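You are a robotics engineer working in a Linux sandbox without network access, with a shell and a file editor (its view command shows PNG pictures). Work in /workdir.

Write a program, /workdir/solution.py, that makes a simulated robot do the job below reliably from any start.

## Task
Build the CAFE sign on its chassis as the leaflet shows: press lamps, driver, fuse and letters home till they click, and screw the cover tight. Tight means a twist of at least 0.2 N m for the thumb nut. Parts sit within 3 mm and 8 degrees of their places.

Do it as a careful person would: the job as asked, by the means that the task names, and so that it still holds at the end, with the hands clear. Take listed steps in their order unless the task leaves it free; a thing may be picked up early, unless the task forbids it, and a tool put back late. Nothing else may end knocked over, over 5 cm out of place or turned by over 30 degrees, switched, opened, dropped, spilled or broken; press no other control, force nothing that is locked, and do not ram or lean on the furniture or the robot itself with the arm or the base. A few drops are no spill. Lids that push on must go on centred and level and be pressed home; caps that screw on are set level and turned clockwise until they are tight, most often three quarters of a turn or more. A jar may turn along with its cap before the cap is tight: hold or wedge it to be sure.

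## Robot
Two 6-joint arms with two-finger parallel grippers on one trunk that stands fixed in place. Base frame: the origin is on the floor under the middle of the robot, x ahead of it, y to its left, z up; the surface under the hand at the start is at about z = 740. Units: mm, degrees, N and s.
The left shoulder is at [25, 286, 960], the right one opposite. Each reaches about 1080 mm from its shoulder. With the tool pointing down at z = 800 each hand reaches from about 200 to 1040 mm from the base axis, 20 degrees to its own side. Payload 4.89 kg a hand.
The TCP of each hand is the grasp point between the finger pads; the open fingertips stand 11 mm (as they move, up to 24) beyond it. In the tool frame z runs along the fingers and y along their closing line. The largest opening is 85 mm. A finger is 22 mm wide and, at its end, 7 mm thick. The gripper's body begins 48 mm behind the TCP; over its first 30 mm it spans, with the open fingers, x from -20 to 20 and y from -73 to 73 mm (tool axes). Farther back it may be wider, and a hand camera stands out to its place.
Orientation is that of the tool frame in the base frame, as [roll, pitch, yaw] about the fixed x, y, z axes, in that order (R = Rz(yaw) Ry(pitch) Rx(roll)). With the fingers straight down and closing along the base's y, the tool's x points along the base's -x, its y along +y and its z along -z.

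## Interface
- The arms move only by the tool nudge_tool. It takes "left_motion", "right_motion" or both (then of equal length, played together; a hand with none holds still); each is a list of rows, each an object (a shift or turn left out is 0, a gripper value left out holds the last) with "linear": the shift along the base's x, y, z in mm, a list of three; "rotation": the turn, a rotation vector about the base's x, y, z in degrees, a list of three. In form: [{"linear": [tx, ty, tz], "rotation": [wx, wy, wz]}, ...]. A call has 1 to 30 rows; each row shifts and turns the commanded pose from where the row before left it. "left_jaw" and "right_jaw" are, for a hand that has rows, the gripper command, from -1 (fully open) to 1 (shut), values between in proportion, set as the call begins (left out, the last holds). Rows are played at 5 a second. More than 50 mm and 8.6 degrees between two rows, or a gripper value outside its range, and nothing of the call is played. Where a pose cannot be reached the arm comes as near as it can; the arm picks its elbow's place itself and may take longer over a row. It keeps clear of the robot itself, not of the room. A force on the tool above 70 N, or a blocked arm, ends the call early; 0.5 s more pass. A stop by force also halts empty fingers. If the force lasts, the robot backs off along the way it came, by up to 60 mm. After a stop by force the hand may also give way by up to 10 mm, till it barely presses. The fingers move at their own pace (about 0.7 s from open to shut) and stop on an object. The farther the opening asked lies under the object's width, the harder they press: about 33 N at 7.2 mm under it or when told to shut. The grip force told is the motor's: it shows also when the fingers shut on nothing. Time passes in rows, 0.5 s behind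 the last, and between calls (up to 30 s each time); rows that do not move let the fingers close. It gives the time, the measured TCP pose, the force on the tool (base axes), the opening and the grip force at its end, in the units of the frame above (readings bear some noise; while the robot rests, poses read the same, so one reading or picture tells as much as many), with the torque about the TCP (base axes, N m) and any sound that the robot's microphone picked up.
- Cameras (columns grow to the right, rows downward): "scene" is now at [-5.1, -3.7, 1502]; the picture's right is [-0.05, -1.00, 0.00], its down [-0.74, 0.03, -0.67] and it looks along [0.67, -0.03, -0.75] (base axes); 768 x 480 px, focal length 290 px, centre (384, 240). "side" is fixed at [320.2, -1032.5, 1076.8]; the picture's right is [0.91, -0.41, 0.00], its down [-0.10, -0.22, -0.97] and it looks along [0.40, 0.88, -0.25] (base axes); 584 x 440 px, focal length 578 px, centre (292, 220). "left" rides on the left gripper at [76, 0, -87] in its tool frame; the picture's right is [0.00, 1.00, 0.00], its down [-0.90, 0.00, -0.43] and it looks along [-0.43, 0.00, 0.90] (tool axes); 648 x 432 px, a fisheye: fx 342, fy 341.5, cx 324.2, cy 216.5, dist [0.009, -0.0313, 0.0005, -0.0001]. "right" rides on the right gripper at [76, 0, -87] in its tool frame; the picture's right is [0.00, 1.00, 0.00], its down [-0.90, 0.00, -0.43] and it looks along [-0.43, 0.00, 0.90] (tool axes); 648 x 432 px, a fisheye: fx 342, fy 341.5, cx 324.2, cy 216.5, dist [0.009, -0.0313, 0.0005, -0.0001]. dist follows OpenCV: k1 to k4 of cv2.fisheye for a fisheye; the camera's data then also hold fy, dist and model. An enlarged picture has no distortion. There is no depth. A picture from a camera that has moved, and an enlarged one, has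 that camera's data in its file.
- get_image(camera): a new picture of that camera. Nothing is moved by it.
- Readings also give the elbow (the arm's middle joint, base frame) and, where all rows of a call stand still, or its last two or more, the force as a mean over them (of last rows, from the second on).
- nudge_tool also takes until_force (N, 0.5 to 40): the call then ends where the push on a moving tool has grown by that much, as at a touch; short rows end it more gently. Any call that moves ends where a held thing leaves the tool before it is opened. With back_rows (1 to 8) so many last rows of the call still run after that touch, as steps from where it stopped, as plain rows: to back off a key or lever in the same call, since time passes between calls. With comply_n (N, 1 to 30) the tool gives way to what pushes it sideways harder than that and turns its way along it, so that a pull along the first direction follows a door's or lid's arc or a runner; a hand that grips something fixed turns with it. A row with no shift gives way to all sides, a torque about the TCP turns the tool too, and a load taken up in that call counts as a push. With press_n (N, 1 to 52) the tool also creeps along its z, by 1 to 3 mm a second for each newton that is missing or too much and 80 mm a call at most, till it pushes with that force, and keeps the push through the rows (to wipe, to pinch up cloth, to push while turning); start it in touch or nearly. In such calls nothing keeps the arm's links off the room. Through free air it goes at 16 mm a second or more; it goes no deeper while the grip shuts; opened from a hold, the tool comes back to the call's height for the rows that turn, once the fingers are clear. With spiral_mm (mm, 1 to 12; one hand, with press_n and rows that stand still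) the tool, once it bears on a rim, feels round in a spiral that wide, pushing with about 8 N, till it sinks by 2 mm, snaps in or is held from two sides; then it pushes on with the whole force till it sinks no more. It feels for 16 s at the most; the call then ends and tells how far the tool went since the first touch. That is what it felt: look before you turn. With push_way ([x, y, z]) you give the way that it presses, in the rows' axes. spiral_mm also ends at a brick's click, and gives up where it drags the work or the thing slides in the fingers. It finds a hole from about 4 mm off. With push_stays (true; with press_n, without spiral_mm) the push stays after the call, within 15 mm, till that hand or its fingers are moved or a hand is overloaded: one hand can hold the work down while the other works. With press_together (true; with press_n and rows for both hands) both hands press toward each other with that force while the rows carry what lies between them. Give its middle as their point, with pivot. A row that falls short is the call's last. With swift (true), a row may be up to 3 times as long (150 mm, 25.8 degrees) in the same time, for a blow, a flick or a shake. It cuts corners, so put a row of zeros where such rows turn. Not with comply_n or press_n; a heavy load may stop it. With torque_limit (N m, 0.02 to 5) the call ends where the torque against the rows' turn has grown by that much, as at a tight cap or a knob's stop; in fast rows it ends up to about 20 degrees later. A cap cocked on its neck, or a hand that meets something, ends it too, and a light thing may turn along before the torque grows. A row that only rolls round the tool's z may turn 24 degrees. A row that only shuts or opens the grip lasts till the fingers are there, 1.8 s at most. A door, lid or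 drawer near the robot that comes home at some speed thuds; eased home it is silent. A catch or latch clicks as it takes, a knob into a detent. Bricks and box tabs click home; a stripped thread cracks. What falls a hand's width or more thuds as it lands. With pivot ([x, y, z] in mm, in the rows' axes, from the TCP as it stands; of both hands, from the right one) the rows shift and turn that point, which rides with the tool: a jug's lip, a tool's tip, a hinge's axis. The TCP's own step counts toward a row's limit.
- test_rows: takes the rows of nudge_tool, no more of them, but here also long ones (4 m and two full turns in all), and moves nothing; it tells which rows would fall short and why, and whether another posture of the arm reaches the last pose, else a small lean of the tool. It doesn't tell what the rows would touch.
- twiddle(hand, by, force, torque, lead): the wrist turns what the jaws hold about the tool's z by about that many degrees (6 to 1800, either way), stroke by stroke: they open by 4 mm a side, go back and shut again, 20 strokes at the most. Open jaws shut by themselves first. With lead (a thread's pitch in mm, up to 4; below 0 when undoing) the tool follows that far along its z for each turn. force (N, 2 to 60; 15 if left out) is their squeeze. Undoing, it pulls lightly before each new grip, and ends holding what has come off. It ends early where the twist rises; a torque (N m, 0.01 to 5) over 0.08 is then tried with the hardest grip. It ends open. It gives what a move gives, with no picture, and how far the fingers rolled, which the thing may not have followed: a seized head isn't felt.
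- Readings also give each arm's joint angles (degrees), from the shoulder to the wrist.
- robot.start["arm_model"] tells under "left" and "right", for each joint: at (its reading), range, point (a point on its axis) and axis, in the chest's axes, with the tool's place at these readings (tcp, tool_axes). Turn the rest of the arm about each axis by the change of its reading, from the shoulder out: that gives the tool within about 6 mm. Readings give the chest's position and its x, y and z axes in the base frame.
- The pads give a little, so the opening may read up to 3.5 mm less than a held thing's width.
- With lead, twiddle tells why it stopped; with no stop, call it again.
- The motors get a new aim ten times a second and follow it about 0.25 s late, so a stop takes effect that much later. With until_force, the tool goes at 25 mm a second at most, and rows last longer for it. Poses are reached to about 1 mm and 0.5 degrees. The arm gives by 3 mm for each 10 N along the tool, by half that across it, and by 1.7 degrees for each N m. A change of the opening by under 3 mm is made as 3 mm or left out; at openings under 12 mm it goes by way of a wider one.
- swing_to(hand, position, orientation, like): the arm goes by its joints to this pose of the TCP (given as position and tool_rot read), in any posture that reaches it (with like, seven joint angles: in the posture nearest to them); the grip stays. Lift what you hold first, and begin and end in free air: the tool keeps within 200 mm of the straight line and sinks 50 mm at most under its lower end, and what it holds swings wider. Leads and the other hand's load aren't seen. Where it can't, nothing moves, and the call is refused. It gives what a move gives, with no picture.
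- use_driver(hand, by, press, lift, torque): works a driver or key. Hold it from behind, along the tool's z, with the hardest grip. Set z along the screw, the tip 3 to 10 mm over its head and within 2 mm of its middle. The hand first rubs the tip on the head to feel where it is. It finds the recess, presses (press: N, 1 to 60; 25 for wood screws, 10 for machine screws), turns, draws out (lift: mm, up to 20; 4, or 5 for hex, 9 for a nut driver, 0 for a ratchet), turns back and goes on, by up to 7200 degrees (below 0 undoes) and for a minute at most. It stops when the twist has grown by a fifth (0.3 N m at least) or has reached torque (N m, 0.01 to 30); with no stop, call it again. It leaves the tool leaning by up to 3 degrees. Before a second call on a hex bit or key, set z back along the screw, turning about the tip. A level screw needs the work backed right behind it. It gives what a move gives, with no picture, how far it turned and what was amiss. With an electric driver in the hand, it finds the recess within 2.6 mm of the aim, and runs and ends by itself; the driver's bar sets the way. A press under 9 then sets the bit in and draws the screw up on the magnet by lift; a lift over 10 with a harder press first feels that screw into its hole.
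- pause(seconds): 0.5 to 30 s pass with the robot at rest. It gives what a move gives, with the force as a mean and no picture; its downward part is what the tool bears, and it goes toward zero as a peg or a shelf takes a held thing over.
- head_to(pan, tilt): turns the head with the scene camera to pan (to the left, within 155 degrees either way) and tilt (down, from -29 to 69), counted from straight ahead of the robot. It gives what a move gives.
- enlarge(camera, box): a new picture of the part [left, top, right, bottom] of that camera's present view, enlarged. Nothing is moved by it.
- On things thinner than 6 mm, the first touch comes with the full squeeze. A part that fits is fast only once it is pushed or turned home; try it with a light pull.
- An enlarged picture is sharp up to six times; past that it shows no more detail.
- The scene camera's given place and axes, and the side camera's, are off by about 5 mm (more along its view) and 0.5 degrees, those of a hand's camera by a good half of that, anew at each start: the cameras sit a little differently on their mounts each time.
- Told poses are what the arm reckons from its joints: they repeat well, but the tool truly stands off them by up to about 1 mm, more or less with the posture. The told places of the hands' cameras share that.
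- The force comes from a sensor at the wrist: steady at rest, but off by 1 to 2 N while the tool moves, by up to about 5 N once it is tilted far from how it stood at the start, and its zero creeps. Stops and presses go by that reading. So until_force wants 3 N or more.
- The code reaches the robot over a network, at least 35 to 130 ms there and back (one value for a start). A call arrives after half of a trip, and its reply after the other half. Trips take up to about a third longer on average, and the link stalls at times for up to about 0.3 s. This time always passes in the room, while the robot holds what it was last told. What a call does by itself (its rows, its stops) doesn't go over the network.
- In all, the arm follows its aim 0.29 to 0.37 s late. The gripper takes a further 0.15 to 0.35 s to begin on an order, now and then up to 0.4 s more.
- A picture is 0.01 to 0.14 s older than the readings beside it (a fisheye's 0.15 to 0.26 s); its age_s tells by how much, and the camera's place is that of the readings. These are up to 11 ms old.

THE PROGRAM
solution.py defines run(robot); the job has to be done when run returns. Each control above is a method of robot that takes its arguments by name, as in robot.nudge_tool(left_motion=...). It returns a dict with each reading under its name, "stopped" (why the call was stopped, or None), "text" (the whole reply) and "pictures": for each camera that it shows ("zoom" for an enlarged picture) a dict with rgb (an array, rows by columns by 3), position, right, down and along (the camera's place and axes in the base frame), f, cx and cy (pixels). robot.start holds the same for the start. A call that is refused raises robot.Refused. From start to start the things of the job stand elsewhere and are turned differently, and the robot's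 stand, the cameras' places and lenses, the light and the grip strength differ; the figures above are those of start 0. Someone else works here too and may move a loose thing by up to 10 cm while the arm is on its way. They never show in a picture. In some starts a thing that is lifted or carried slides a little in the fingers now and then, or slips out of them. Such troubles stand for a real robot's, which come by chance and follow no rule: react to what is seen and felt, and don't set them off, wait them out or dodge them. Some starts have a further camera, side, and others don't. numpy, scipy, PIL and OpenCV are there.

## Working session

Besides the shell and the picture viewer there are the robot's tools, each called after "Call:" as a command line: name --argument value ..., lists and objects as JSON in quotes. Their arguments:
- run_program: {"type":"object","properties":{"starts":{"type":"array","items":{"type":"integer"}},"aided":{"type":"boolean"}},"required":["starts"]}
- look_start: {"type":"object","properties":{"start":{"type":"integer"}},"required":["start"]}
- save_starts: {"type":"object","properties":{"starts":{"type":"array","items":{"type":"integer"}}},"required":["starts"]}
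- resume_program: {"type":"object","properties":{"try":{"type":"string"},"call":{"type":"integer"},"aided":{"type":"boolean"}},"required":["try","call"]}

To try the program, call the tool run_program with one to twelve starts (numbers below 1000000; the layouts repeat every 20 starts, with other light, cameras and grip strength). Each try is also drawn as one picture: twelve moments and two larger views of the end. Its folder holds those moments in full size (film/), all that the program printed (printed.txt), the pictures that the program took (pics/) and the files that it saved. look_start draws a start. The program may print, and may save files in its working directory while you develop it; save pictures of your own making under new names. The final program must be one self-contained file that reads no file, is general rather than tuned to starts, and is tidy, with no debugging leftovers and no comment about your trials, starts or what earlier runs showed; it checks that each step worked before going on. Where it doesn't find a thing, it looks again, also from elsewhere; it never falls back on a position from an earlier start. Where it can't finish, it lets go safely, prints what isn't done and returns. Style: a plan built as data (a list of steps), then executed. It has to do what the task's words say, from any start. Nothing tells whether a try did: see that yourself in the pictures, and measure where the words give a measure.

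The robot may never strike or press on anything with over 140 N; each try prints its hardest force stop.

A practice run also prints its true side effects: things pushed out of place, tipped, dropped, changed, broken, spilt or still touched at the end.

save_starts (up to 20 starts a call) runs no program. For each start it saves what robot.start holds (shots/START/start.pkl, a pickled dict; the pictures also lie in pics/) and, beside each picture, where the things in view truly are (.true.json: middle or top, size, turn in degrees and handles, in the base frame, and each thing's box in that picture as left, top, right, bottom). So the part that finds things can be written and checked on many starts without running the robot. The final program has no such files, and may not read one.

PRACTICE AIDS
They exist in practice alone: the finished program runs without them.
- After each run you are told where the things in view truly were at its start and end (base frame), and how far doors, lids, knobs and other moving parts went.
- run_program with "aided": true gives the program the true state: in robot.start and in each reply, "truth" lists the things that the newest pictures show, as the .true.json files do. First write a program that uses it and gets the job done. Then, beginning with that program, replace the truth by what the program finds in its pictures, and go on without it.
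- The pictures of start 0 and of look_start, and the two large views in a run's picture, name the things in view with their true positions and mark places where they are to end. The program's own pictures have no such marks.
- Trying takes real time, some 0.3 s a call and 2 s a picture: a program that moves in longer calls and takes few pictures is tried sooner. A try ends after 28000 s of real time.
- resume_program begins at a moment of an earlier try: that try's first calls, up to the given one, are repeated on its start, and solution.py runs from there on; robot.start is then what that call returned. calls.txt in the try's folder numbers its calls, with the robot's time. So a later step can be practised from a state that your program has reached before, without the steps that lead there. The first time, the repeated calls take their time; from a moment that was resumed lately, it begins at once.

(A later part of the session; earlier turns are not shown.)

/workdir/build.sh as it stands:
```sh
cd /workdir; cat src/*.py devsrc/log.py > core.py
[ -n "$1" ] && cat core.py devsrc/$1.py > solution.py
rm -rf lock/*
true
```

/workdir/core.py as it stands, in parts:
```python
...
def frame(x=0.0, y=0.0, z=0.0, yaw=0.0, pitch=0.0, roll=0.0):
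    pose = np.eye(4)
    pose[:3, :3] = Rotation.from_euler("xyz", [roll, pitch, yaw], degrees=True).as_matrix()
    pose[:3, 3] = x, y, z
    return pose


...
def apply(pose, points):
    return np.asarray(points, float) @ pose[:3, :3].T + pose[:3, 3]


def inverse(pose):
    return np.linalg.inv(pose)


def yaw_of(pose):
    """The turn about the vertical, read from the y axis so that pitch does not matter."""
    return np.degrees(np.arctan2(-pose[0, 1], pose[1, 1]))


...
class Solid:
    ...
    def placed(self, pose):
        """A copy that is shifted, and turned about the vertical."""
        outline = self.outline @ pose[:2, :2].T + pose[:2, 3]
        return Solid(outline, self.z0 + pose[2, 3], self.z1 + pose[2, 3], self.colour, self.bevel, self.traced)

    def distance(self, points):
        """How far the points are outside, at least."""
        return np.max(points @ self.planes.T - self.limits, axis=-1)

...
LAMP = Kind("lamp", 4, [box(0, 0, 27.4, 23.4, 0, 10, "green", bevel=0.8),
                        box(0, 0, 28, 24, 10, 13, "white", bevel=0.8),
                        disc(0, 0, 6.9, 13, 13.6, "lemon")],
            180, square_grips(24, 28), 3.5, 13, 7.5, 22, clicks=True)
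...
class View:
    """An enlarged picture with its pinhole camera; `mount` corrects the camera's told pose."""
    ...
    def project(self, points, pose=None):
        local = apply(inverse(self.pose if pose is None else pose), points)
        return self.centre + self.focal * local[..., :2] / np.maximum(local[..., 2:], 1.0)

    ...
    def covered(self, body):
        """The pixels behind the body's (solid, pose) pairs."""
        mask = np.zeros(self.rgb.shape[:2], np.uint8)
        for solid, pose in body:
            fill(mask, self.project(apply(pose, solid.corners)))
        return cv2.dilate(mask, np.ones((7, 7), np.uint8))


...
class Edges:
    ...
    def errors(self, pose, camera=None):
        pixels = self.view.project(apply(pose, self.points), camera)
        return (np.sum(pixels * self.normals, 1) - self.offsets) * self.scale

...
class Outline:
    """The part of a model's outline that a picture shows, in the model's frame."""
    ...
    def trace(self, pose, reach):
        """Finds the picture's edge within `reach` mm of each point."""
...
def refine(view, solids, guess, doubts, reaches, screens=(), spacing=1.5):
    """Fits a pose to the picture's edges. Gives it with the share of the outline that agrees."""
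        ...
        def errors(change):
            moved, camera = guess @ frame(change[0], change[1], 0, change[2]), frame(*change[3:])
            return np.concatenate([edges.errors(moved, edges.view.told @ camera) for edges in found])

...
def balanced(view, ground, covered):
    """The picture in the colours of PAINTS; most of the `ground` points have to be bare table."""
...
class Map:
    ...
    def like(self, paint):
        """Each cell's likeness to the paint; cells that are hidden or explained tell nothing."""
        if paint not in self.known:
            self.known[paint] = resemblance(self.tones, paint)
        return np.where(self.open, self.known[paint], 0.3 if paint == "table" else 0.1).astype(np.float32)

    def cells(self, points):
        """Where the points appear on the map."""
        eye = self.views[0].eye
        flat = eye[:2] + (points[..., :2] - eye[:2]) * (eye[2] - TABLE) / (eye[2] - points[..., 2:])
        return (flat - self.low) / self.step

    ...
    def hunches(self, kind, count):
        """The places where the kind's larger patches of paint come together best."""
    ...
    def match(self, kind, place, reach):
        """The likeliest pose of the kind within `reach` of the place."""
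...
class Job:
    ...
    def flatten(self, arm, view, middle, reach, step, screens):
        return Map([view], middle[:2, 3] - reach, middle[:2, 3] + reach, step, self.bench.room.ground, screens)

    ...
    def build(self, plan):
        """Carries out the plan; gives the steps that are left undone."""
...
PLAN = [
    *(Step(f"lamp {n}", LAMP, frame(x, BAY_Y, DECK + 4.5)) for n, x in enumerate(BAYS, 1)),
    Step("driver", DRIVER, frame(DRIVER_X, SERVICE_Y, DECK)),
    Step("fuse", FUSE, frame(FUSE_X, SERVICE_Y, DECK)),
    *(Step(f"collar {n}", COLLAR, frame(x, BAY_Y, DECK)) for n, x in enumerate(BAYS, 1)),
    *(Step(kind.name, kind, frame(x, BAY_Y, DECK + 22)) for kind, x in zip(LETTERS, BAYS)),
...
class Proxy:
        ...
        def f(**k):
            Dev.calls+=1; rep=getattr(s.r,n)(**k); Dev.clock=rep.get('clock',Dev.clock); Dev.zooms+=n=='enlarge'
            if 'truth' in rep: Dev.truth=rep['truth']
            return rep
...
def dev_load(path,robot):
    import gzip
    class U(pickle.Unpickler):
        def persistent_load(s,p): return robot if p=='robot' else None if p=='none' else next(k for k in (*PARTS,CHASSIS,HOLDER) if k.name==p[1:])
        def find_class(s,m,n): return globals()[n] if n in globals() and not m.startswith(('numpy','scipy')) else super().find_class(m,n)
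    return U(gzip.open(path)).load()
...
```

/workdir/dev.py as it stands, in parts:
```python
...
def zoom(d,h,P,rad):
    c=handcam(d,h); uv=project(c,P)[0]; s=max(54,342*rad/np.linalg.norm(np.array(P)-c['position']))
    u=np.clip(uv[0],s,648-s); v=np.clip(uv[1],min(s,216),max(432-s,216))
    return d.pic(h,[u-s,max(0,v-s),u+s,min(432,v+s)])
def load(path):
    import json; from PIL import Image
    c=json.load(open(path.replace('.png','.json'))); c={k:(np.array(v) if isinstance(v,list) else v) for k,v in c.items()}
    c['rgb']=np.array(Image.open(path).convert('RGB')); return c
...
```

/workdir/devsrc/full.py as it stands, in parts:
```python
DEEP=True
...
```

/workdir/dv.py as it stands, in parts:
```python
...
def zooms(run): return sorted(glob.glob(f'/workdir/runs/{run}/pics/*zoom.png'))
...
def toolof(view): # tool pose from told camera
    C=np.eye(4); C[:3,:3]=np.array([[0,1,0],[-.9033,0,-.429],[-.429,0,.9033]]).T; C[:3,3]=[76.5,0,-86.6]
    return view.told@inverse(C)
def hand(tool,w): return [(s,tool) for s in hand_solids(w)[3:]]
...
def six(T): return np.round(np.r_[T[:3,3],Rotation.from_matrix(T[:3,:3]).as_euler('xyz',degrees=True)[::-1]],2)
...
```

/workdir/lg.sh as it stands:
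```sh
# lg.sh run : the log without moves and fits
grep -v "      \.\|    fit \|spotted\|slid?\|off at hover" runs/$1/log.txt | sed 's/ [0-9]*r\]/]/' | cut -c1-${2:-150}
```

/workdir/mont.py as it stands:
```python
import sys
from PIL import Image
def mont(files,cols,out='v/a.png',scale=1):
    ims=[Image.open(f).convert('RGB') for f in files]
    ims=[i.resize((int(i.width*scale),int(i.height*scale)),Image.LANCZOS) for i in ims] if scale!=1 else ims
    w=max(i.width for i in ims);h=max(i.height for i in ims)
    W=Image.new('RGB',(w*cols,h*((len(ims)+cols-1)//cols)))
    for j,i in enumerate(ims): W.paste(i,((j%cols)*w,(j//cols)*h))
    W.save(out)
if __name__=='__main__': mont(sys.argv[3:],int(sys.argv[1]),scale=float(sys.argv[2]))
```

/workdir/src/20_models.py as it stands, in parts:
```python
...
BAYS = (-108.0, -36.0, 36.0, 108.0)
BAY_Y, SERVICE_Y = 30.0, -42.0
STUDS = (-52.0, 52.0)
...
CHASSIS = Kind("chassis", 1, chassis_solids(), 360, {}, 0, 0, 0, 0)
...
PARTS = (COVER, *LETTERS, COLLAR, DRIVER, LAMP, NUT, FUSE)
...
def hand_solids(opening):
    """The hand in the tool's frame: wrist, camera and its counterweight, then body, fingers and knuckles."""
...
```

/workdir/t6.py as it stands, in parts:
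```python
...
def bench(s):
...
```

Call:
run_program --starts '[101,102,103,105]'

```text
start 101: the program ran to its end; ended at 1078 s after 547 calls; force stops 0; side effects: none; picture: runs/013_start101/film.png
truly, at the start (base frame, mm): sign chassis middle [824.0, -50.0, 772.0], turned 116.0 degrees; driver cover middle [675.0, 303.0, 754.0], turned 110.0 degrees; letter collar middle [771.0, 258.0, 754.0], turned -74.0 degrees; letter collar middle [921.0, 170.0, 754.0], turned -157.0 degrees; letter collar middle [767.0, 424.0, 754.0], turned -107.0 degrees; letter collar middle [904.0, 284.0, 754.0], turned -142.0 degrees; lamp module middle [766.0, 181.0, 748.0], turned 72.0 degrees; letter face middle [890.0, -415.0, 750.0], turned -114.0 degrees; lamp module middle [584.0, 47.0, 748.0], turned -75.0 degrees; letter face middle [663.0, -462.0, 750.0], turned 128.0 degrees; lamp module middle [650.0, -87.0, 748.0], turned 88.0 degrees; letter face middle [611.0, -195.0, 750.0], turned -42.0 degrees; lamp module middle [590.0, -125.0, 748.0], turned 6.0 degrees; letter face middle [778.0, -296.0, 750.0], turned 21.0 degrees; lamp driver middle [676.0, -356.0, 749.0], turned -107.0 degrees; fuse cartridge middle [597.0, -364.0, 751.0], turned 25.0 degrees
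truly, at the end (base frame, mm): sign chassis middle [824.0, -49.0, 772.0], turned 117.0 degrees; driver cover middle [862.0, -31.0, 776.0], turned 117.0 degrees; letter collar middle [845.0, -159.0, 776.0], turned -153.0 degrees; letter collar middle [749.0, 34.0, 776.0], turned 116.0 degrees; letter collar middle [813.0, -95.0, 776.0], turned 116.0 degrees; letter collar middle [781.0, -30.0, 776.0], turned 117.0 degrees; lamp module middle [781.0, -30.0, 775.0], turned -63.0 degrees; letter face middle [845.0, -159.0, 794.0], turned 117.0 degrees; lamp module middle [813.0, -95.0, 775.0], turned 116.0 degrees; letter face middle [813.0, -95.0, 794.0], turned 117.0 degrees; lamp module middle [845.0, -159.0, 775.0], turned -63.0 degrees; letter face middle [781.0, -30.0, 794.0], turned 117.0 degrees; lamp module middle [749.0, 34.0, 775.0], turned -63.0 degrees; letter face middle [748.0, 34.0, 794.0], turned 116.0 degrees; lamp driver middle [868.0, -45.0, 772.0], turned 117.0 degrees; fuse cartridge middle [848.0, -4.0, 773.0], turned -38.0 degrees
trouble: the part slipped out of the fingers
left []
1078.4 1916

start 102: the program ran to its end; ended at 157 s after 96 calls; force stops 0; side effects: none; picture: runs/013_start102/film.png
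truly, at the start (base frame, mm): sign chassis middle [788.0, -104.0, 772.0], turned -90.0 degrees; driver cover middle [825.0, 222.0, 754.0], turned -87.0 degrees; letter collar middle [748.0, 193.0, 754.0], turned -174.0 degrees; letter collar middle [928.0, 130.0, 754.0], turned 22.0 degrees; letter collar middle [1028.0, 192.0, 754.0], turned 6.0 degrees; letter collar middle [638.0, 289.0, 754.0], turned 19.0 degrees; lamp module middle [678.0, 144.0, 748.0], turned 73.0 degrees; letter face middle [927.0, -113.0, 750.0], turned -130.0 degrees; lamp module middle [617.0, -39.0, 748.0], turned -26.0 degrees; letter face middle [969.0, -377.0, 750.0], turned 180.0 degrees; lamp module middle [680.0, 68.0, 748.0], turned 105.0 degrees; letter face middle [734.0, -381.0, 750.0], turned -15.0 degrees; lamp module middle [657.0, -347.0, 748.0], turned 11.0 degrees; letter face middle [849.0, -379.0, 750.0], turned 111.0 degrees; lamp driver middle [631.0, -113.0, 749.0], turned -28.0 degrees; fuse cartridge middle [666.0, -35.0, 751.0], turned -112.0 degrees
truly, at the end (base frame, mm): sign chassis middle [788.0, -104.0, 772.0], turned -90.0 degrees; driver cover middle [825.0, 222.0, 754.0], turned -87.0 degrees; letter collar middle [748.0, 193.0, 754.0], turned -174.0 degrees; letter collar middle [928.0, 130.0, 754.0], turned 22.0 degrees; letter collar middle [1028.0, 192.0, 754.0], turned 6.0 degrees; letter collar middle [638.0, 289.0, 754.0], turned 19.0 degrees; lamp module middle [678.0, 144.0, 748.0], turned 73.0 degrees; letter face middle [927.0, -113.0, 750.0], turned -130.0 degrees; lamp module middle [820.0, 3.0, 775.0], turned -90.0 degrees; letter face middle [969.0, -377.0, 750.0], turned 180.0 degrees; lamp module middle [680.0, 68.0, 748.0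], turned 105.0 degrees; letter face middle [734.0, -381.0, 750.0], turned -15.0 degrees; lamp module middle [657.0, -347.0, 748.0], turned 11.0 degrees; letter face middle [849.0, -379.0, 750.0], turned 111.0 degrees; lamp driver middle [631.0, -113.0, 749.0], turned -28.0 degrees; fuse cartridge middle [666.0, -35.0, 751.0], turned -112.0 degrees
trouble: the lamp is gone from its place
trouble: the lamp is gone from its place
trouble: the lamp is gone from its place
trouble: the lamp is gone from its place
trouble: the lamp is gone from its place
left ['lamp 2', 'lamp 3', 'lamp 4', 'driver', 'fuse', 'collar 1', 'collar 2', 'collar 3', 'collar 4', 'letter C', 'letter A', 'letter F', 'letter E', 'cover', 'nut 1', 'nut 2']
156.6 231

start 103: the program ran to its end; ended at 1206 s after 624 calls; force stops 0; side effects: none; picture: runs/013_start103/film.png
truly, at the start (base frame, mm): sign chassis middle [816.0, 1.0, 772.0], turned -84.0 degrees; driver cover middle [641.0, 285.0, 754.0], turned -32.0 degrees; letter collar middle [982.0, 198.0, 754.0], turned -146.0 degrees; letter collar middle [790.0, 403.0, 754.0], turned 44.0 degrees; letter collar middle [763.0, 211.0, 754.0], turned -92.0 degrees; letter collar middle [850.0, 255.0, 754.0], turned 52.0 degrees; lamp module middle [664.0, 3.0, 748.0], turned 163.0 degrees; letter face middle [829.0, -248.0, 750.0], turned -138.0 degrees; lamp module middle [691.0, 133.0, 748.0], turned 94.0 degrees; letter face middle [665.0, -140.0, 750.0], turned 180.0 degrees; lamp module middle [622.0, 377.0, 748.0], turned -61.0 degrees; letter face middle [595.0, -259.0, 750.0], turned 1.0 degrees; lamp module middle [654.0, 199.0, 748.0], turned -156.0 degrees; letter face middle [769.0, -357.0, 750.0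], turned -73.0 degrees; lamp driver middle [564.0, 120.0, 749.0], turned 41.0 degrees; fuse cartridge middle [769.0, -467.0, 751.0], turned -177.0 degrees
truly, at the end (base frame, mm): sign chassis middle [813.0, 3.0, 772.0], turned -84.0 degrees; driver cover middle [773.0, -2.0, 776.0], turned -84.0 degrees; letter collar middle [856.0, -101.0, 776.0], turned -84.0 degrees; letter collar middle [833.0, 113.0, 776.0], turned -84.0 degrees; letter collar middle [848.0, -30.0, 776.0], turned -174.0 degrees; letter collar middle [840.0, 42.0, 776.0], turned 6.0 degrees; lamp module middle [832.0, 114.0, 775.0], turned 96.0 degrees; letter face middle [832.0, 114.0, 794.0], turned -84.0 degrees; lamp module middle [848.0, -30.0, 775.0], turned 96.0 degrees; letter face middle [840.0, 42.0, 794.0], turned -84.0 degrees; lamp module middle [855.0, -101.0, 775.0], turned -84.0 degrees; letter face middle [848.0, -30.0, 794.0], turned -84.0 degrees; lamp module middle [840.0, 42.0, 775.0], turned 96.0 degrees; letter face middle [855.0, -101.0, 794.0], turned -84.0 degrees; lamp driver middle [771.0, 14.0, 772.0], turned -84.0 degrees; fuse cartridge middle [775.0, -30.0, 773.0], turned -80.0 degrees
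trouble: the lamp does not go into its seat
trouble: the collar is gone from its place
trouble: the fingers missed the collar
left []
1206.5 2051

start 105: the program ran to its end; ended at 510 s after 390 calls; force stops 0; side effects: none; picture: runs/013_start105/film.png
truly, at the start (base frame, mm): sign chassis middle [745.0, 0.0, 772.0], turned -90.0 degrees; driver cover middle [952.0, 319.0, 754.0], turned -94.0 degrees; letter collar middle [651.0, 324.0, 754.0], turned -103.0 degrees; letter collar middle [748.0, 403.0, 754.0], turned -21.0 degrees; letter collar middle [680.0, 213.0, 754.0], turned -55.0 degrees; letter collar middle [563.0, 200.0, 754.0], turned 174.0 degrees; lamp module middle [642.0, -150.0, 748.0], turned 49.0 degrees; letter face middle [870.0, -132.0, 750.0], turned -36.0 degrees; lamp module middle [867.0, -61.0, 748.0], turned 103.0 degrees; letter face middle [614.0, 92.0, 750.0], turned 91.0 degrees; lamp module middle [597.0, -72.0, 748.0], turned -150.0 degrees; letter face middle [710.0, -298.0, 750.0], turned 8.0 degrees; lamp module middle [635.0, -11.0, 748.0], turned -120.0 degrees; letter face middle [1001.0, -308.0, 750.0], turned -145.0 degrees; lamp driver middle [783.0, -306.0, 749.0], turned -87.0 degrees; fuse cartridge middle [540.0, -146.0, 751.0], turned -92.0 degrees
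truly, at the end (base frame, mm): sign chassis middle [745.0, 0.0, 772.0], turned -90.0 degrees; driver cover middle [1034.0, 331.0, 754.0], turned -110.0 degrees; letter collar middle [776.0, 36.0, 776.0], turned 180.0 degrees; letter collar middle [776.0, -36.0, 776.0], turned -90.0 degrees; letter collar middle [776.0, -108.0, 776.0], turned -90.0 degrees; letter collar middle [776.0, 108.0, 776.0], turned 90.0 degrees; lamp module middle [776.0, -108.0, 775.0], turned 90.0 degrees; letter face middle [776.0, 108.0, 794.0], turned -89.0 degrees; lamp module middle [776.0, 36.0, 775.0], turned 90.0 degrees; letter face middle [776.0, 36.0, 794.0], turned -90.0 degrees; lamp module middle [776.0, 108.0, 775.0], turned 90.0 degrees; letter face middle [776.0, -36.0, 794.0], turned -90.0 degrees; lamp module middle [776.0, -36.0, 775.0], turned -91.0 degrees; letter face middle [776.0, -108.0, 794.0], turned -90.0 degrees; lamp driver middle [704.0, 16.0, 772.0], turned -90.0 degrees; fuse cartridge middle [704.0, -29.0, 773.0], turned -153.0 degrees
trouble: the fingers missed the cover
trouble: no hand can take the cover
trouble: no hand can take the cover
trouble: no hand can take the cover
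trouble: no hand can take the cover
left ['cover', 'nut 1', 'nut 2']
497.1 904
```

```bash
cd /workdir; grep -v "      \." runs/013_start102/log.txt | grep -A6 "lamp 2 route" | cut -c1-170 | head -12; grep survey runs/013_start102/log.txt | tail -1 | grep -o "('lamp[^)]*)"; echo; grep -B12 "TROUBLE" runs/013_start101/log.txt | cut -c1-200; echo; sh lg.sh 013_start103 | grep -B16 "TROUBLE the lamp" | cut -c1-120;  grep -B4 "TROUBLE the collar\|TROUBLE the fing" runs/013_start103/log.txt | cut -c1-170; grep -h TORQUE runs/013*/log.txt;  grep -h "tight after" runs/013*/log.txt
```

```text
[64 104s 143r] lamp 2 route right 0 0 [664.47, -345.42, 740.0, 12.74, 0.0, 0.0] True [-36.0, 30.0, 26.5, 180.0, 0.0, 0.0] 3.1
[67 111s 150r] TROUBLE the lamp is gone from its place
[72 114s 162r] survey [788.7, -104.31, 740.0, -87.65, 0.0, 0.0] 0.86 wall 570.0 [[1011.43, -69.0, 740.0, -1.12, 22.0, -0.0]] [('cover', 814, 220, 95, 0.83), ('letter C', 
[72 114s 162r] lamp 2 route right 0 0 [664.55, -345.44, 740.0, 12.79, 0.0, 0.0] True [-36.0, 30.0, 26.5, 180.0, 0.0, 0.0] 3.1
[74 122s 170r] TROUBLE the lamp is gone from its place
[79 125s 183r] survey [788.59, -102.7, 740.0, -87.55, 0.0, 0.0] 0.86 wall 568.0 [[1011.41, -69.0, 740.0, -1.11, 22.0, 0.0]] [('cover', 814, 220, 95, 0.83), ('letter C', 9
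[79 125s 183r] lamp 2 route right 0 0 [664.43, -345.45, 740.0, 12.64, 0.0, 0.0] True [-36.0, 30.0, 26.5, 180.0, 0.0, 0.0] 3.1
[81 133s 192r] TROUBLE the lamp is gone from its place
[86 136s 202r] survey [788.61, -104.3, 740.0, -87.64, 0.0, 0.0] 0.86 wall 570.0 [[1011.31, -69.0, 740.0, -1.12, 22.0, -0.0]] [('cover', 814, 220, 95, 0.84), ('letter C', 
[86 136s 203r] lamp 2 route right 0 0 [664.43, -345.44, 740.0, 12.69, 0.0, 0.0] True [-36.0, 30.0, 26.5, 180.0, 0.0, 0.0] 3.1
[88 143s 209r] TROUBLE the lamp is gone from its place
[93 146s 221r] survey [788.62, -104.32, 740.0, -87.64, 0.0, 0.0] 0.86 wall 568.0 [[1011.43, -69.0, 740.0, -1.12, 22.0, -0.0]] [('cover', 814, 220, 95, 0.83), ('letter C',
('lamp', 675, 63, 107, 0.79)
('lamp', 665, -345, 13, 0.75)
('lamp', 670, 138, 75, 0.75)

[354 492s 820r]     fit sign # 110 [0.54, -0.14, 0.27, -0.03, 0.16, -0.38] q 0.83 [824.18, -50.89, 740.27, 116.18, 0.16, -0.38]
[355 492s 822r]     fit free collar # 111 [-0.49, -0.39, 0.1, 0.06, 0.02, -0.39] q 0.75 
[355 492s 822r] DONE collar 4
[355 492s 822r] letter C route right 180 0 [891.93, -411.98, 740.0, -112.63, 0.0, 0.0] True [-108.0, 30.0, 44.0, 0.0, 0.0, 0.0] 3.6
[356 496s 824r]       . l 14 [-370.4, 346.5, 316.2] {} -> [378.1, 380.1, 1150.1] [-179.9, 0.0, -179.8] F [-0.4, -0.7, 0.7] T [0.1, -0.05, -0.02] w 62.0  
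[357 499s 827r]       . r 14 [512.0, -32.4, -317.5] {'t_jaw': -0.6} -> [892.3, -411.6, 832.3] [179.8, -0.2, -112.6] F [0.3, 0.3, 0.1] T [-0.06, 0.02, 0.01] w 68.9  
[358 499s 830r]   spotted letter C [892.81, -413.22, 740.0, -113.44, 0.0, 0.0] 0.7 expected [891.93, -411.98, 740.0, -112.63, 0.0, 0.0]
[359 501s 830r]       . r 1 [0.5, -1.6, -36.4] {} -> [893.4, -413.7, 796.7] [-179.7, 0.0, -113.6] F [0.4, 0.0, 0.0] T [0.01, 0.04, -0.01] w 68.9  
[360 503s 832r]       . r 6 [-0.6, 0.5, -28.3] {'force': 5.0} -> [892.4, -412.4, 768.2] [-180.0, 0.4, -113.1] F [-0.2, 0.0, -0.5] T [0.0, -0.05, 0.01] w 68.4  
[361 505s 834r]       . r 1 [0.0, 0.0, 0.0] {'t_jaw': 1.0} -> [892.4, -412.5, 767.8] [-180.0, 0.5, -113.1] F [-0.3, -0.6, -0.7] T [0.07, -0.07, 0.0] w 53.9  
[362 506s 835r]       . r 3 [0.0, 0.0, 76.2] {} -> [891.7, -413.0, 843.7] [-180.0, 0.4, -113.1] F [-0.6, -0.5, -0.3] T [0.08, -0.11, -0.01] w 53.9  
[363 509s 838r]       . r 17 [-46.5, 251.3, 0.1] {} -> [860.8, -242.2, 844.0] [179.8, -0.1, 157.9] F [0.3, -1.1, -0.8] T [0.18, 0.01, 0.0] w 11.7 stopped in row 12 (right hand): the held thing left th
[363 509s 838r] TROUBLE the part slipped out of the fingers

[128 198s]   touched at [-0.17, -0.32, 8.42, 0.11, -0.13, 0.07]
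[130 203s]   pushed to [-0.17, -0.32, 8.42, 0.11, -0.13, 0.07] False
[136 208s]   touched at [0.3, 0.03, 9.36, -0.26, 0.34, -0.26]
[138 212s]   pushed to [0.17, -0.04, 8.16, -0.16, -0.06, -0.26] False
[144 217s]   touched at [0.12, 0.4, 10.03, 0.03, -0.03, 0.03]
[146 222s]   pushed to [-0.09, 0.32, 8.83, 0.03, -0.03, 0.03] False
[147 229s]   felt [-8.57, 4.97, 8.34, -0.05, 0.17, -0.37] False
[153 234s]   touched at [-0.33, 0.45, 9.02, -0.04, 0.02, -0.31]
[154 237s]   pushed to [-0.36, 0.25, 8.82, 0.06, 0.02, -0.31] False
[155 244s]   felt [-4.91, 7.54, 8.53, -0.14, 0.22, -0.31] False
[162 251s]   touched at [-0.15, -0.3, 9.2, 0.21, 0.03, 0.3]
[164 255s]   pushed to [-0.17, -0.4, 9.1, 0.21, 0.03, 0.3] False
[165 263s]   felt [-3.28, 5.75, 8.4, -0.07, 0.43, -0.1] False
[171 268s]   touched at [-0.15, -0.03, 8.45, 0.09, -0.04, -0.22]
[173 273s]   pushed to [-0.06, 0.02, 8.45, -0.01, -0.24, -0.12] False
[174 280s]   felt [-4.85, 5.99, 7.96, 0.4, 0.26, -0.41] False
[176 282s] TROUBLE the lamp does not go into its seat
[352 516s 868r]     fit free collar # 106 [0.41, 0.41, -0.66, 0.17, -0.43, 0.56] q 0.74 
[352 516s 868r] DONE collar 3
[352 516s 868r] collar 4 route left 270 0 [671.92, 258.6, 740.0, 60.57, 0.0, 0.0] False [658.0, 0.0, 740.0, 45.0, 0.0, 0.0] 3.1
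[353 519s 870r]       . l 8 [-179.8, 285.8, -1.5] {'t_jaw': -0.6} -> [671.6, 258.6, 832.6] [179.9, 0.0, 150.4] F [0.4, -0.1, 0.2] T [0.01, 0.04, 0.02] w 67.9  
[354 519s 873r] TROUBLE the collar is gone from its place
--
[375 555s 920r]       . r 1 [0.5, 2.2, -34.1] {} -> [659.0, 2.0, 797.9] [-179.8, -0.3, -134.4] F [0.5, -0.8, -0.2] T [0.09, 0.05, 0.04] w 67.7  
[376 557s 921r]       . r 5 [-0.2, -0.0, -25.0] {'force': 5.0} -> [659.0, 1.8, 773.3] [179.8, 0.2, -134.4] F [-0.1, 0.1, 0.3] T [-0.03, -0.03, 0.03] w 67.7  
[377 559s 923r]       . r 1 [0.0, 0.0, 0.0] {'t_jaw': 1.0} -> [659.0, 1.9, 773.3] [179.8, 0.2, -134.4] F [0.2, 0.1, 0.2] T [-0.03, 0.01, 0.02] w 0.0  
[378 560s 924r]       . r 1 [0.0, 0.0, 0.0] {'t_jaw': -0.6} -> [659.0, 1.8, 773.3] [179.8, 0.2, -134.4] F [0.0, 0.0, 0.4] T [-0.02, -0.03, 0.03] w 68.9  
[378 560s 924r] TROUBLE the fingers missed the collar
[517 878s 1541r]   TORQUE [(np.float64(-1.1), 0.26), (np.float64(-2.6), 0.32)]
[542 1071s 1904r]   TORQUE [(np.float64(-1.2), 0.28), (np.float64(-2.3), 0.29), (np.float64(-3.9), 0.38)]
[579 985s 1687r]   TORQUE [(np.float64(-1.2), 0.27), (np.float64(-2.3), 0.32)]
[619 1198s 2041r]   TORQUE [(np.float64(-1.2), 0.17), (np.float64(-2.5), 0.27), (np.float64(-4.1), 0.29), (np.float64(-5.4), 0.41)]
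[514 874s 1532r]   tight after 2200.0
[538 1066s 1892r]   tight after 2200.0
[576 982s 1679r]   tight after 2159.0
[614 1193s 2033r]   tight after 2203.0
```

View /workdir/runs/013_start101/film.png

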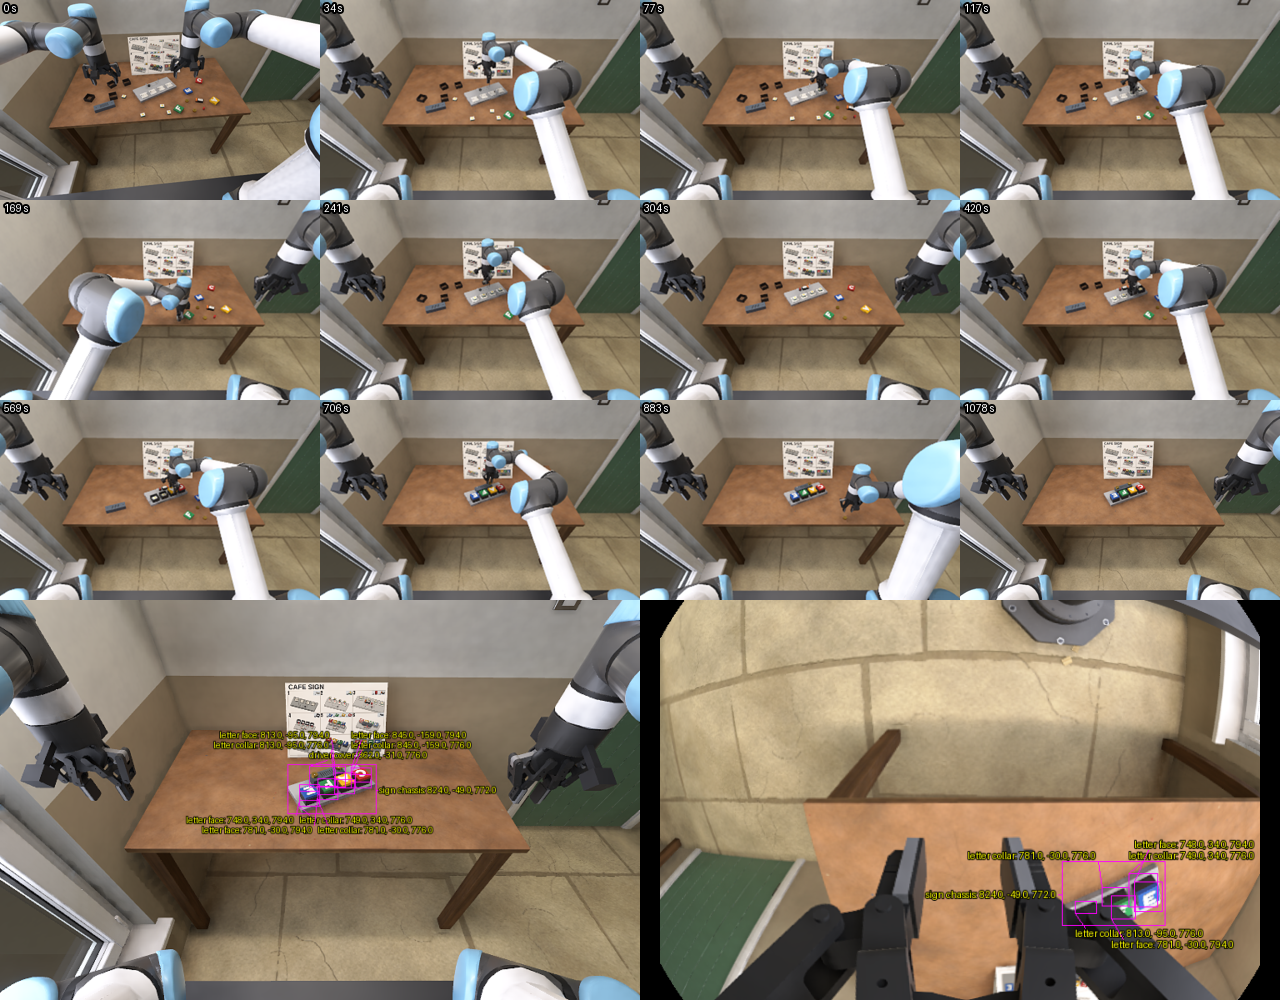

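```bash
cd /workdir
sed -i 's/^BAY_Y, SERVICE_Y = 30.0, -42.0/BAY_Y, SERVICE_Y = 31.0, -41.0/' src/20_models.py; sh build.sh
cat > an.py <<'E'
from dv import *
import collections
KN={k.name:k for k in (*PARTS,CHASSIS)}
def fits(run):
    out=[];f=open(f'runs/{run}/fits.pkl','rb')
    while True:
        try: out.append(pickle.load(f))
        except EOFError: return out
def records(run):
    """each fit with view, seated list"""
    Z=zooms(run); seated=[]; sign=None; i=0
    for r in fits(run):
        r['path']=Z[r['n']]; r['seated']=list(seated)
        if r['tag']=='sign': sign=r['pose']
        r['sign']=sign
        if r['tag'].startswith('free'):
            rel=inverse(sign)@r['guess']; st=PLAN[i]; i+=1
            r['seat']=st.seat@frame(yaw=yaw_of(rel)); seated.append((st.kind,r['seat'])); r['seated']=list(seated)
            last['seated']=list(seated)
        last=r
        yield r
def view(r): return View(load(r['path']),r['mount'])
def sign_solids(r): return CHASSIS.solids+[s.placed(p) for k,p in r['seated'] for s in k.solids]
def screens(r):
    b=[(s,r['tool']) for s in hand_solids(round(r['w']))[3:]]
    if r['load'] and r['tag']=='sign': b+=[(s,r['tool']@r['load'][1]) for s in KN[r['load'][0]].solids]
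    return b
def residuals(v,solids,pose,scr,reach,spacing,stats,tag):
    o=Outline(v,solids,pose,scr,spacing); e=o.trace(pose,reach); err=-e.errors(pose)
    for p,x,sc in zip(e.points,err,e.scale):
        d=[abs(s.distance(p)) if s.traced else 9 for s in solids]; i=int(np.argmin(d)); s=solids[i]
        j=int(np.argmax(s.normals@p[:2]-s.limits[:-2])); n=s.normals[j]
        side='r' if len(s.normals)>4 else ('+x','+y','-x','-y')[int(round(np.arctan2(n[1],n[0])/np.pi*2))%4]
        lev='flat' if s.z1==s.z0 else 'top' if p[2]>s.z1-1.3*s.bevel-.2 else 'low' if p[2]<s.z0+1.3*s.bevel+.2 else 'mid'
        stats[(tag,i,s.colour,lev,side)].append(x)
    return e
def report(stats,least=20):
    for k in sorted(stats):
        x=np.array(stats[k])
        if len(x)>=least: print(k,len(x),np.round(np.percentile(x,[25,50,75]),2))
def overlay(v,e,pose):
    im=np.ascontiguousarray(v.rgb.clip(0,255).astype(np.uint8))
    for u in v.project(apply(pose,e.points)): cv2.circle(im,(int(round(u[0]*16)),int(round(u[1]*16))),14,(255,0,255),-1,cv2.LINE_AA,4)
    return im
E
cat > t8.py <<'E'
from an import *
stats=collections.defaultdict(list); P=[]
for run in ('013_start101','013_start103','013_start105'):
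    R=[r for r in records(run) if r['tag']=='sign' and len(r['seated'])<=6]
    for r in R[::2]:
        v=view(r); S=sign_solids(r)
        pose,q=refine(v,S,r['pose'],[4,4,1.2,1.5,.3,.3],(2.5,1.2,.8),screens(r),2.0)
        residuals(v,S,pose,screens(r),1.5,2.0,stats,'sign'); P.append([*six(pose)[[2,4,5]],q])
report({k:v for k,v in stats.items() if k[1]<20}); print(np.round(np.mean(P,0),2),np.round(np.std(P,0),2))
E
time python3 t8.py
```

```text
('sign', 0, 'grey', 'low', '+x') 816 [-0.09 -0.02  0.03]
('sign', 0, 'grey', 'low', '-x') 544 [-0.05 -0.02  0.02]
('sign', 0, 'grey', 'mid', '+x') 142 [0.18 0.36 0.62]
('sign', 0, 'grey', 'mid', '-x') 160 [0.02 0.15 0.27]
('sign', 0, 'grey', 'top', '+x') 828 [-0.02  0.02  0.06]
('sign', 0, 'grey', 'top', '+y') 3428 [-0.03 -0.    0.02]
('sign', 0, 'grey', 'top', '-x') 327 [-0.01  0.01  0.05]
('sign', 0, 'grey', 'top', '-y') 6425 [-0.07 -0.02  0.08]
('sign', 1, 'black', 'mid', 'r') 209 [-0.48 -0.27 -0.08]
('sign', 1, 'black', 'top', 'r') 275 [0.04 0.33 0.63]
[740.15   0.06  -0.12   0.84] [0.52 0.25 0.26 0.1 ]
real	0m9.031s
user	0m8.808s
sys	0m0.328s
```

```bash
cd /workdir && ls runs/013_start102/pics/*zoom.png | tail -1; python3 - <<'E'
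import glob,subprocess
Z=sorted(glob.glob('/workdir/runs/013_start102/pics/*zoom.png'))
Z2=sorted(glob.glob('/workdir/runs/013_start101/pics/*zoom.png'))
subprocess.run(['python3','mont.py','2','0.8',Z[-1],Z2[114]])
E
```

```text
runs/013_start102/pics/115_zoom.png
```

View /workdir/v/a.png

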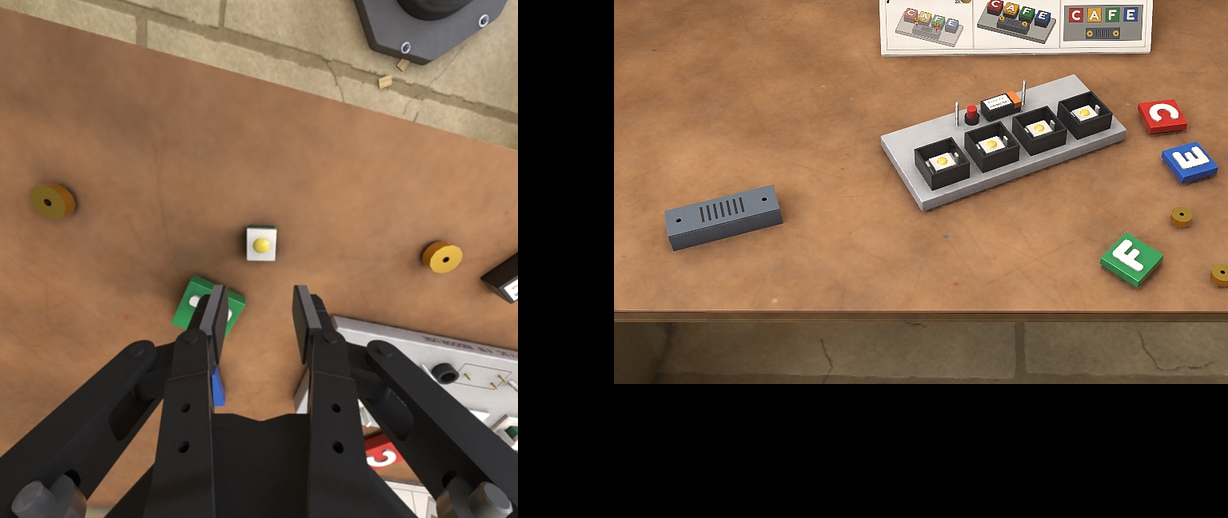

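```bash
cd /workdir && sed -i 's/d=\[abs(s.distance(p)) if s.traced else 9 for s in solids\]/d=[abs(s.distance(p))-(0.3 if s.z1==s.z0 else 0) if s.traced else 9 for s in solids]/' an.py && python3 t8.py | grep -v grey; ls runs/013_start102/; cat > t9.py <<'E'
from an import *
job=dev_load('runs/013_start102/'+sorted(f for f in os.listdir('runs/013_start102') if f.startswith('state'))[0],None)
arm=job.arms[1]; v=View(load('runs/013_start102/pics/115_zoom.png'),arm.mount); tool=toolof(v)
P=frame(664,-345,740,12)
m=job.flatten(arm,v,P,168,1.26,hand(tool,38))
print(m.hunches(LAMP,6)); t=m.match(LAMP,P[:2,3],17); print(t.score,six(t.pose))
c=m.cells(np.array([657,-347,753.])).astype(int)
for p in ('white','green','lemon','table'): print(p,np.round(m.like(p)[c[1],c[0]-16:c[0]+17:2],1))
b=balanced(v,job.bench.room.ground,v.covered([])); print(b[305,300:352:4].round())
E
python3 t9.py
```

```text
('sign', 1, 'black', 'mid', 'r') 209 [-0.48 -0.27 -0.08]
('sign', 1, 'black', 'top', 'r') 275 [0.04 0.33 0.63]
('sign', 2, 'black', 'flat', '+x') 149 [0.06 0.1  0.33]
('sign', 2, 'black', 'flat', '-x') 187 [0.18 0.28 0.38]
('sign', 3, 'black', 'flat', '+x') 20 [0.37 0.62 0.67]
('sign', 3, 'black', 'flat', '+y') 343 [-0.23 -0.06  0.1 ]
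('sign', 3, 'black', 'flat', '-y') 400 [0.34 0.45 0.54]
('sign', 5, 'black', 'flat', '+x') 271 [-0.04  0.06  0.09]
('sign', 5, 'black', 'flat', '+y') 24 [0.28 0.38 0.48]
('sign', 5, 'black', 'flat', '-x') 254 [0.06 0.26 0.67]
('sign', 5, 'black', 'flat', '-y') 23 [0.82 0.94 1.05]
('sign', 6, 'black', 'flat', '+x') 22 [0.43 0.59 0.64]
('sign', 6, 'black', 'flat', '+y') 455 [-0.23 -0.12 -0.05]
('sign', 6, 'black', 'flat', '-y') 313 [0.45 0.54 0.62]
[740.15   0.06  -0.12   0.84] [0.52 0.25 0.26 0.1 ]
calls.txt
film
film.png
fits.pkl
log.txt
pics
printed.txt
solution.py
state_64.gz
[[ 509.66746263 -376.29529528]
 [ 500.02508329 -217.19603619]
 [ 726.62099775 -366.65291594]
 [ 733.85278226 -395.58005396]
 [ 516.89924714 -414.86481264]
 [ 729.03159259 -185.85830334]]
0.7238764762878418 [ 656.44 -346.26  740.     10.      0.      0.  ]
white [0.  0.  1.  1.  1.  0.6 0.  0.  0.  0.  0.  0.2 1.  1.  1.  0.  0. ]
green [0.  0.2 0.  0.  0.  0.  0.  0.  0.  0.  0.  0.  0.  0.  0.  0.  0. ]
lemon [0.  0.  0.  0.  0.  0.2 1.  1.  1.  1.  0.8 0.3 0.  0.  0.  0.  0. ]
table [0.7 0.  0.  0.  0.  0.  0.  0.  0.  0.  0.  0.2 0.  0.  0.  0.9 1. ]
[[ 70.  48.  32.]
 [ 52.  34.  23.]
 [100.  91.  85.]
 [203. 195. 193.]
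 [173. 157. 128.]
 [188. 160.  65.]
 [222. 190.  80.]
 [249. 219. 113.]
 [250. 236. 140.]
 [248. 227. 164.]
 [230. 216. 209.]
 [210. 194. 189.]
 [115.  81.  60.]]
```

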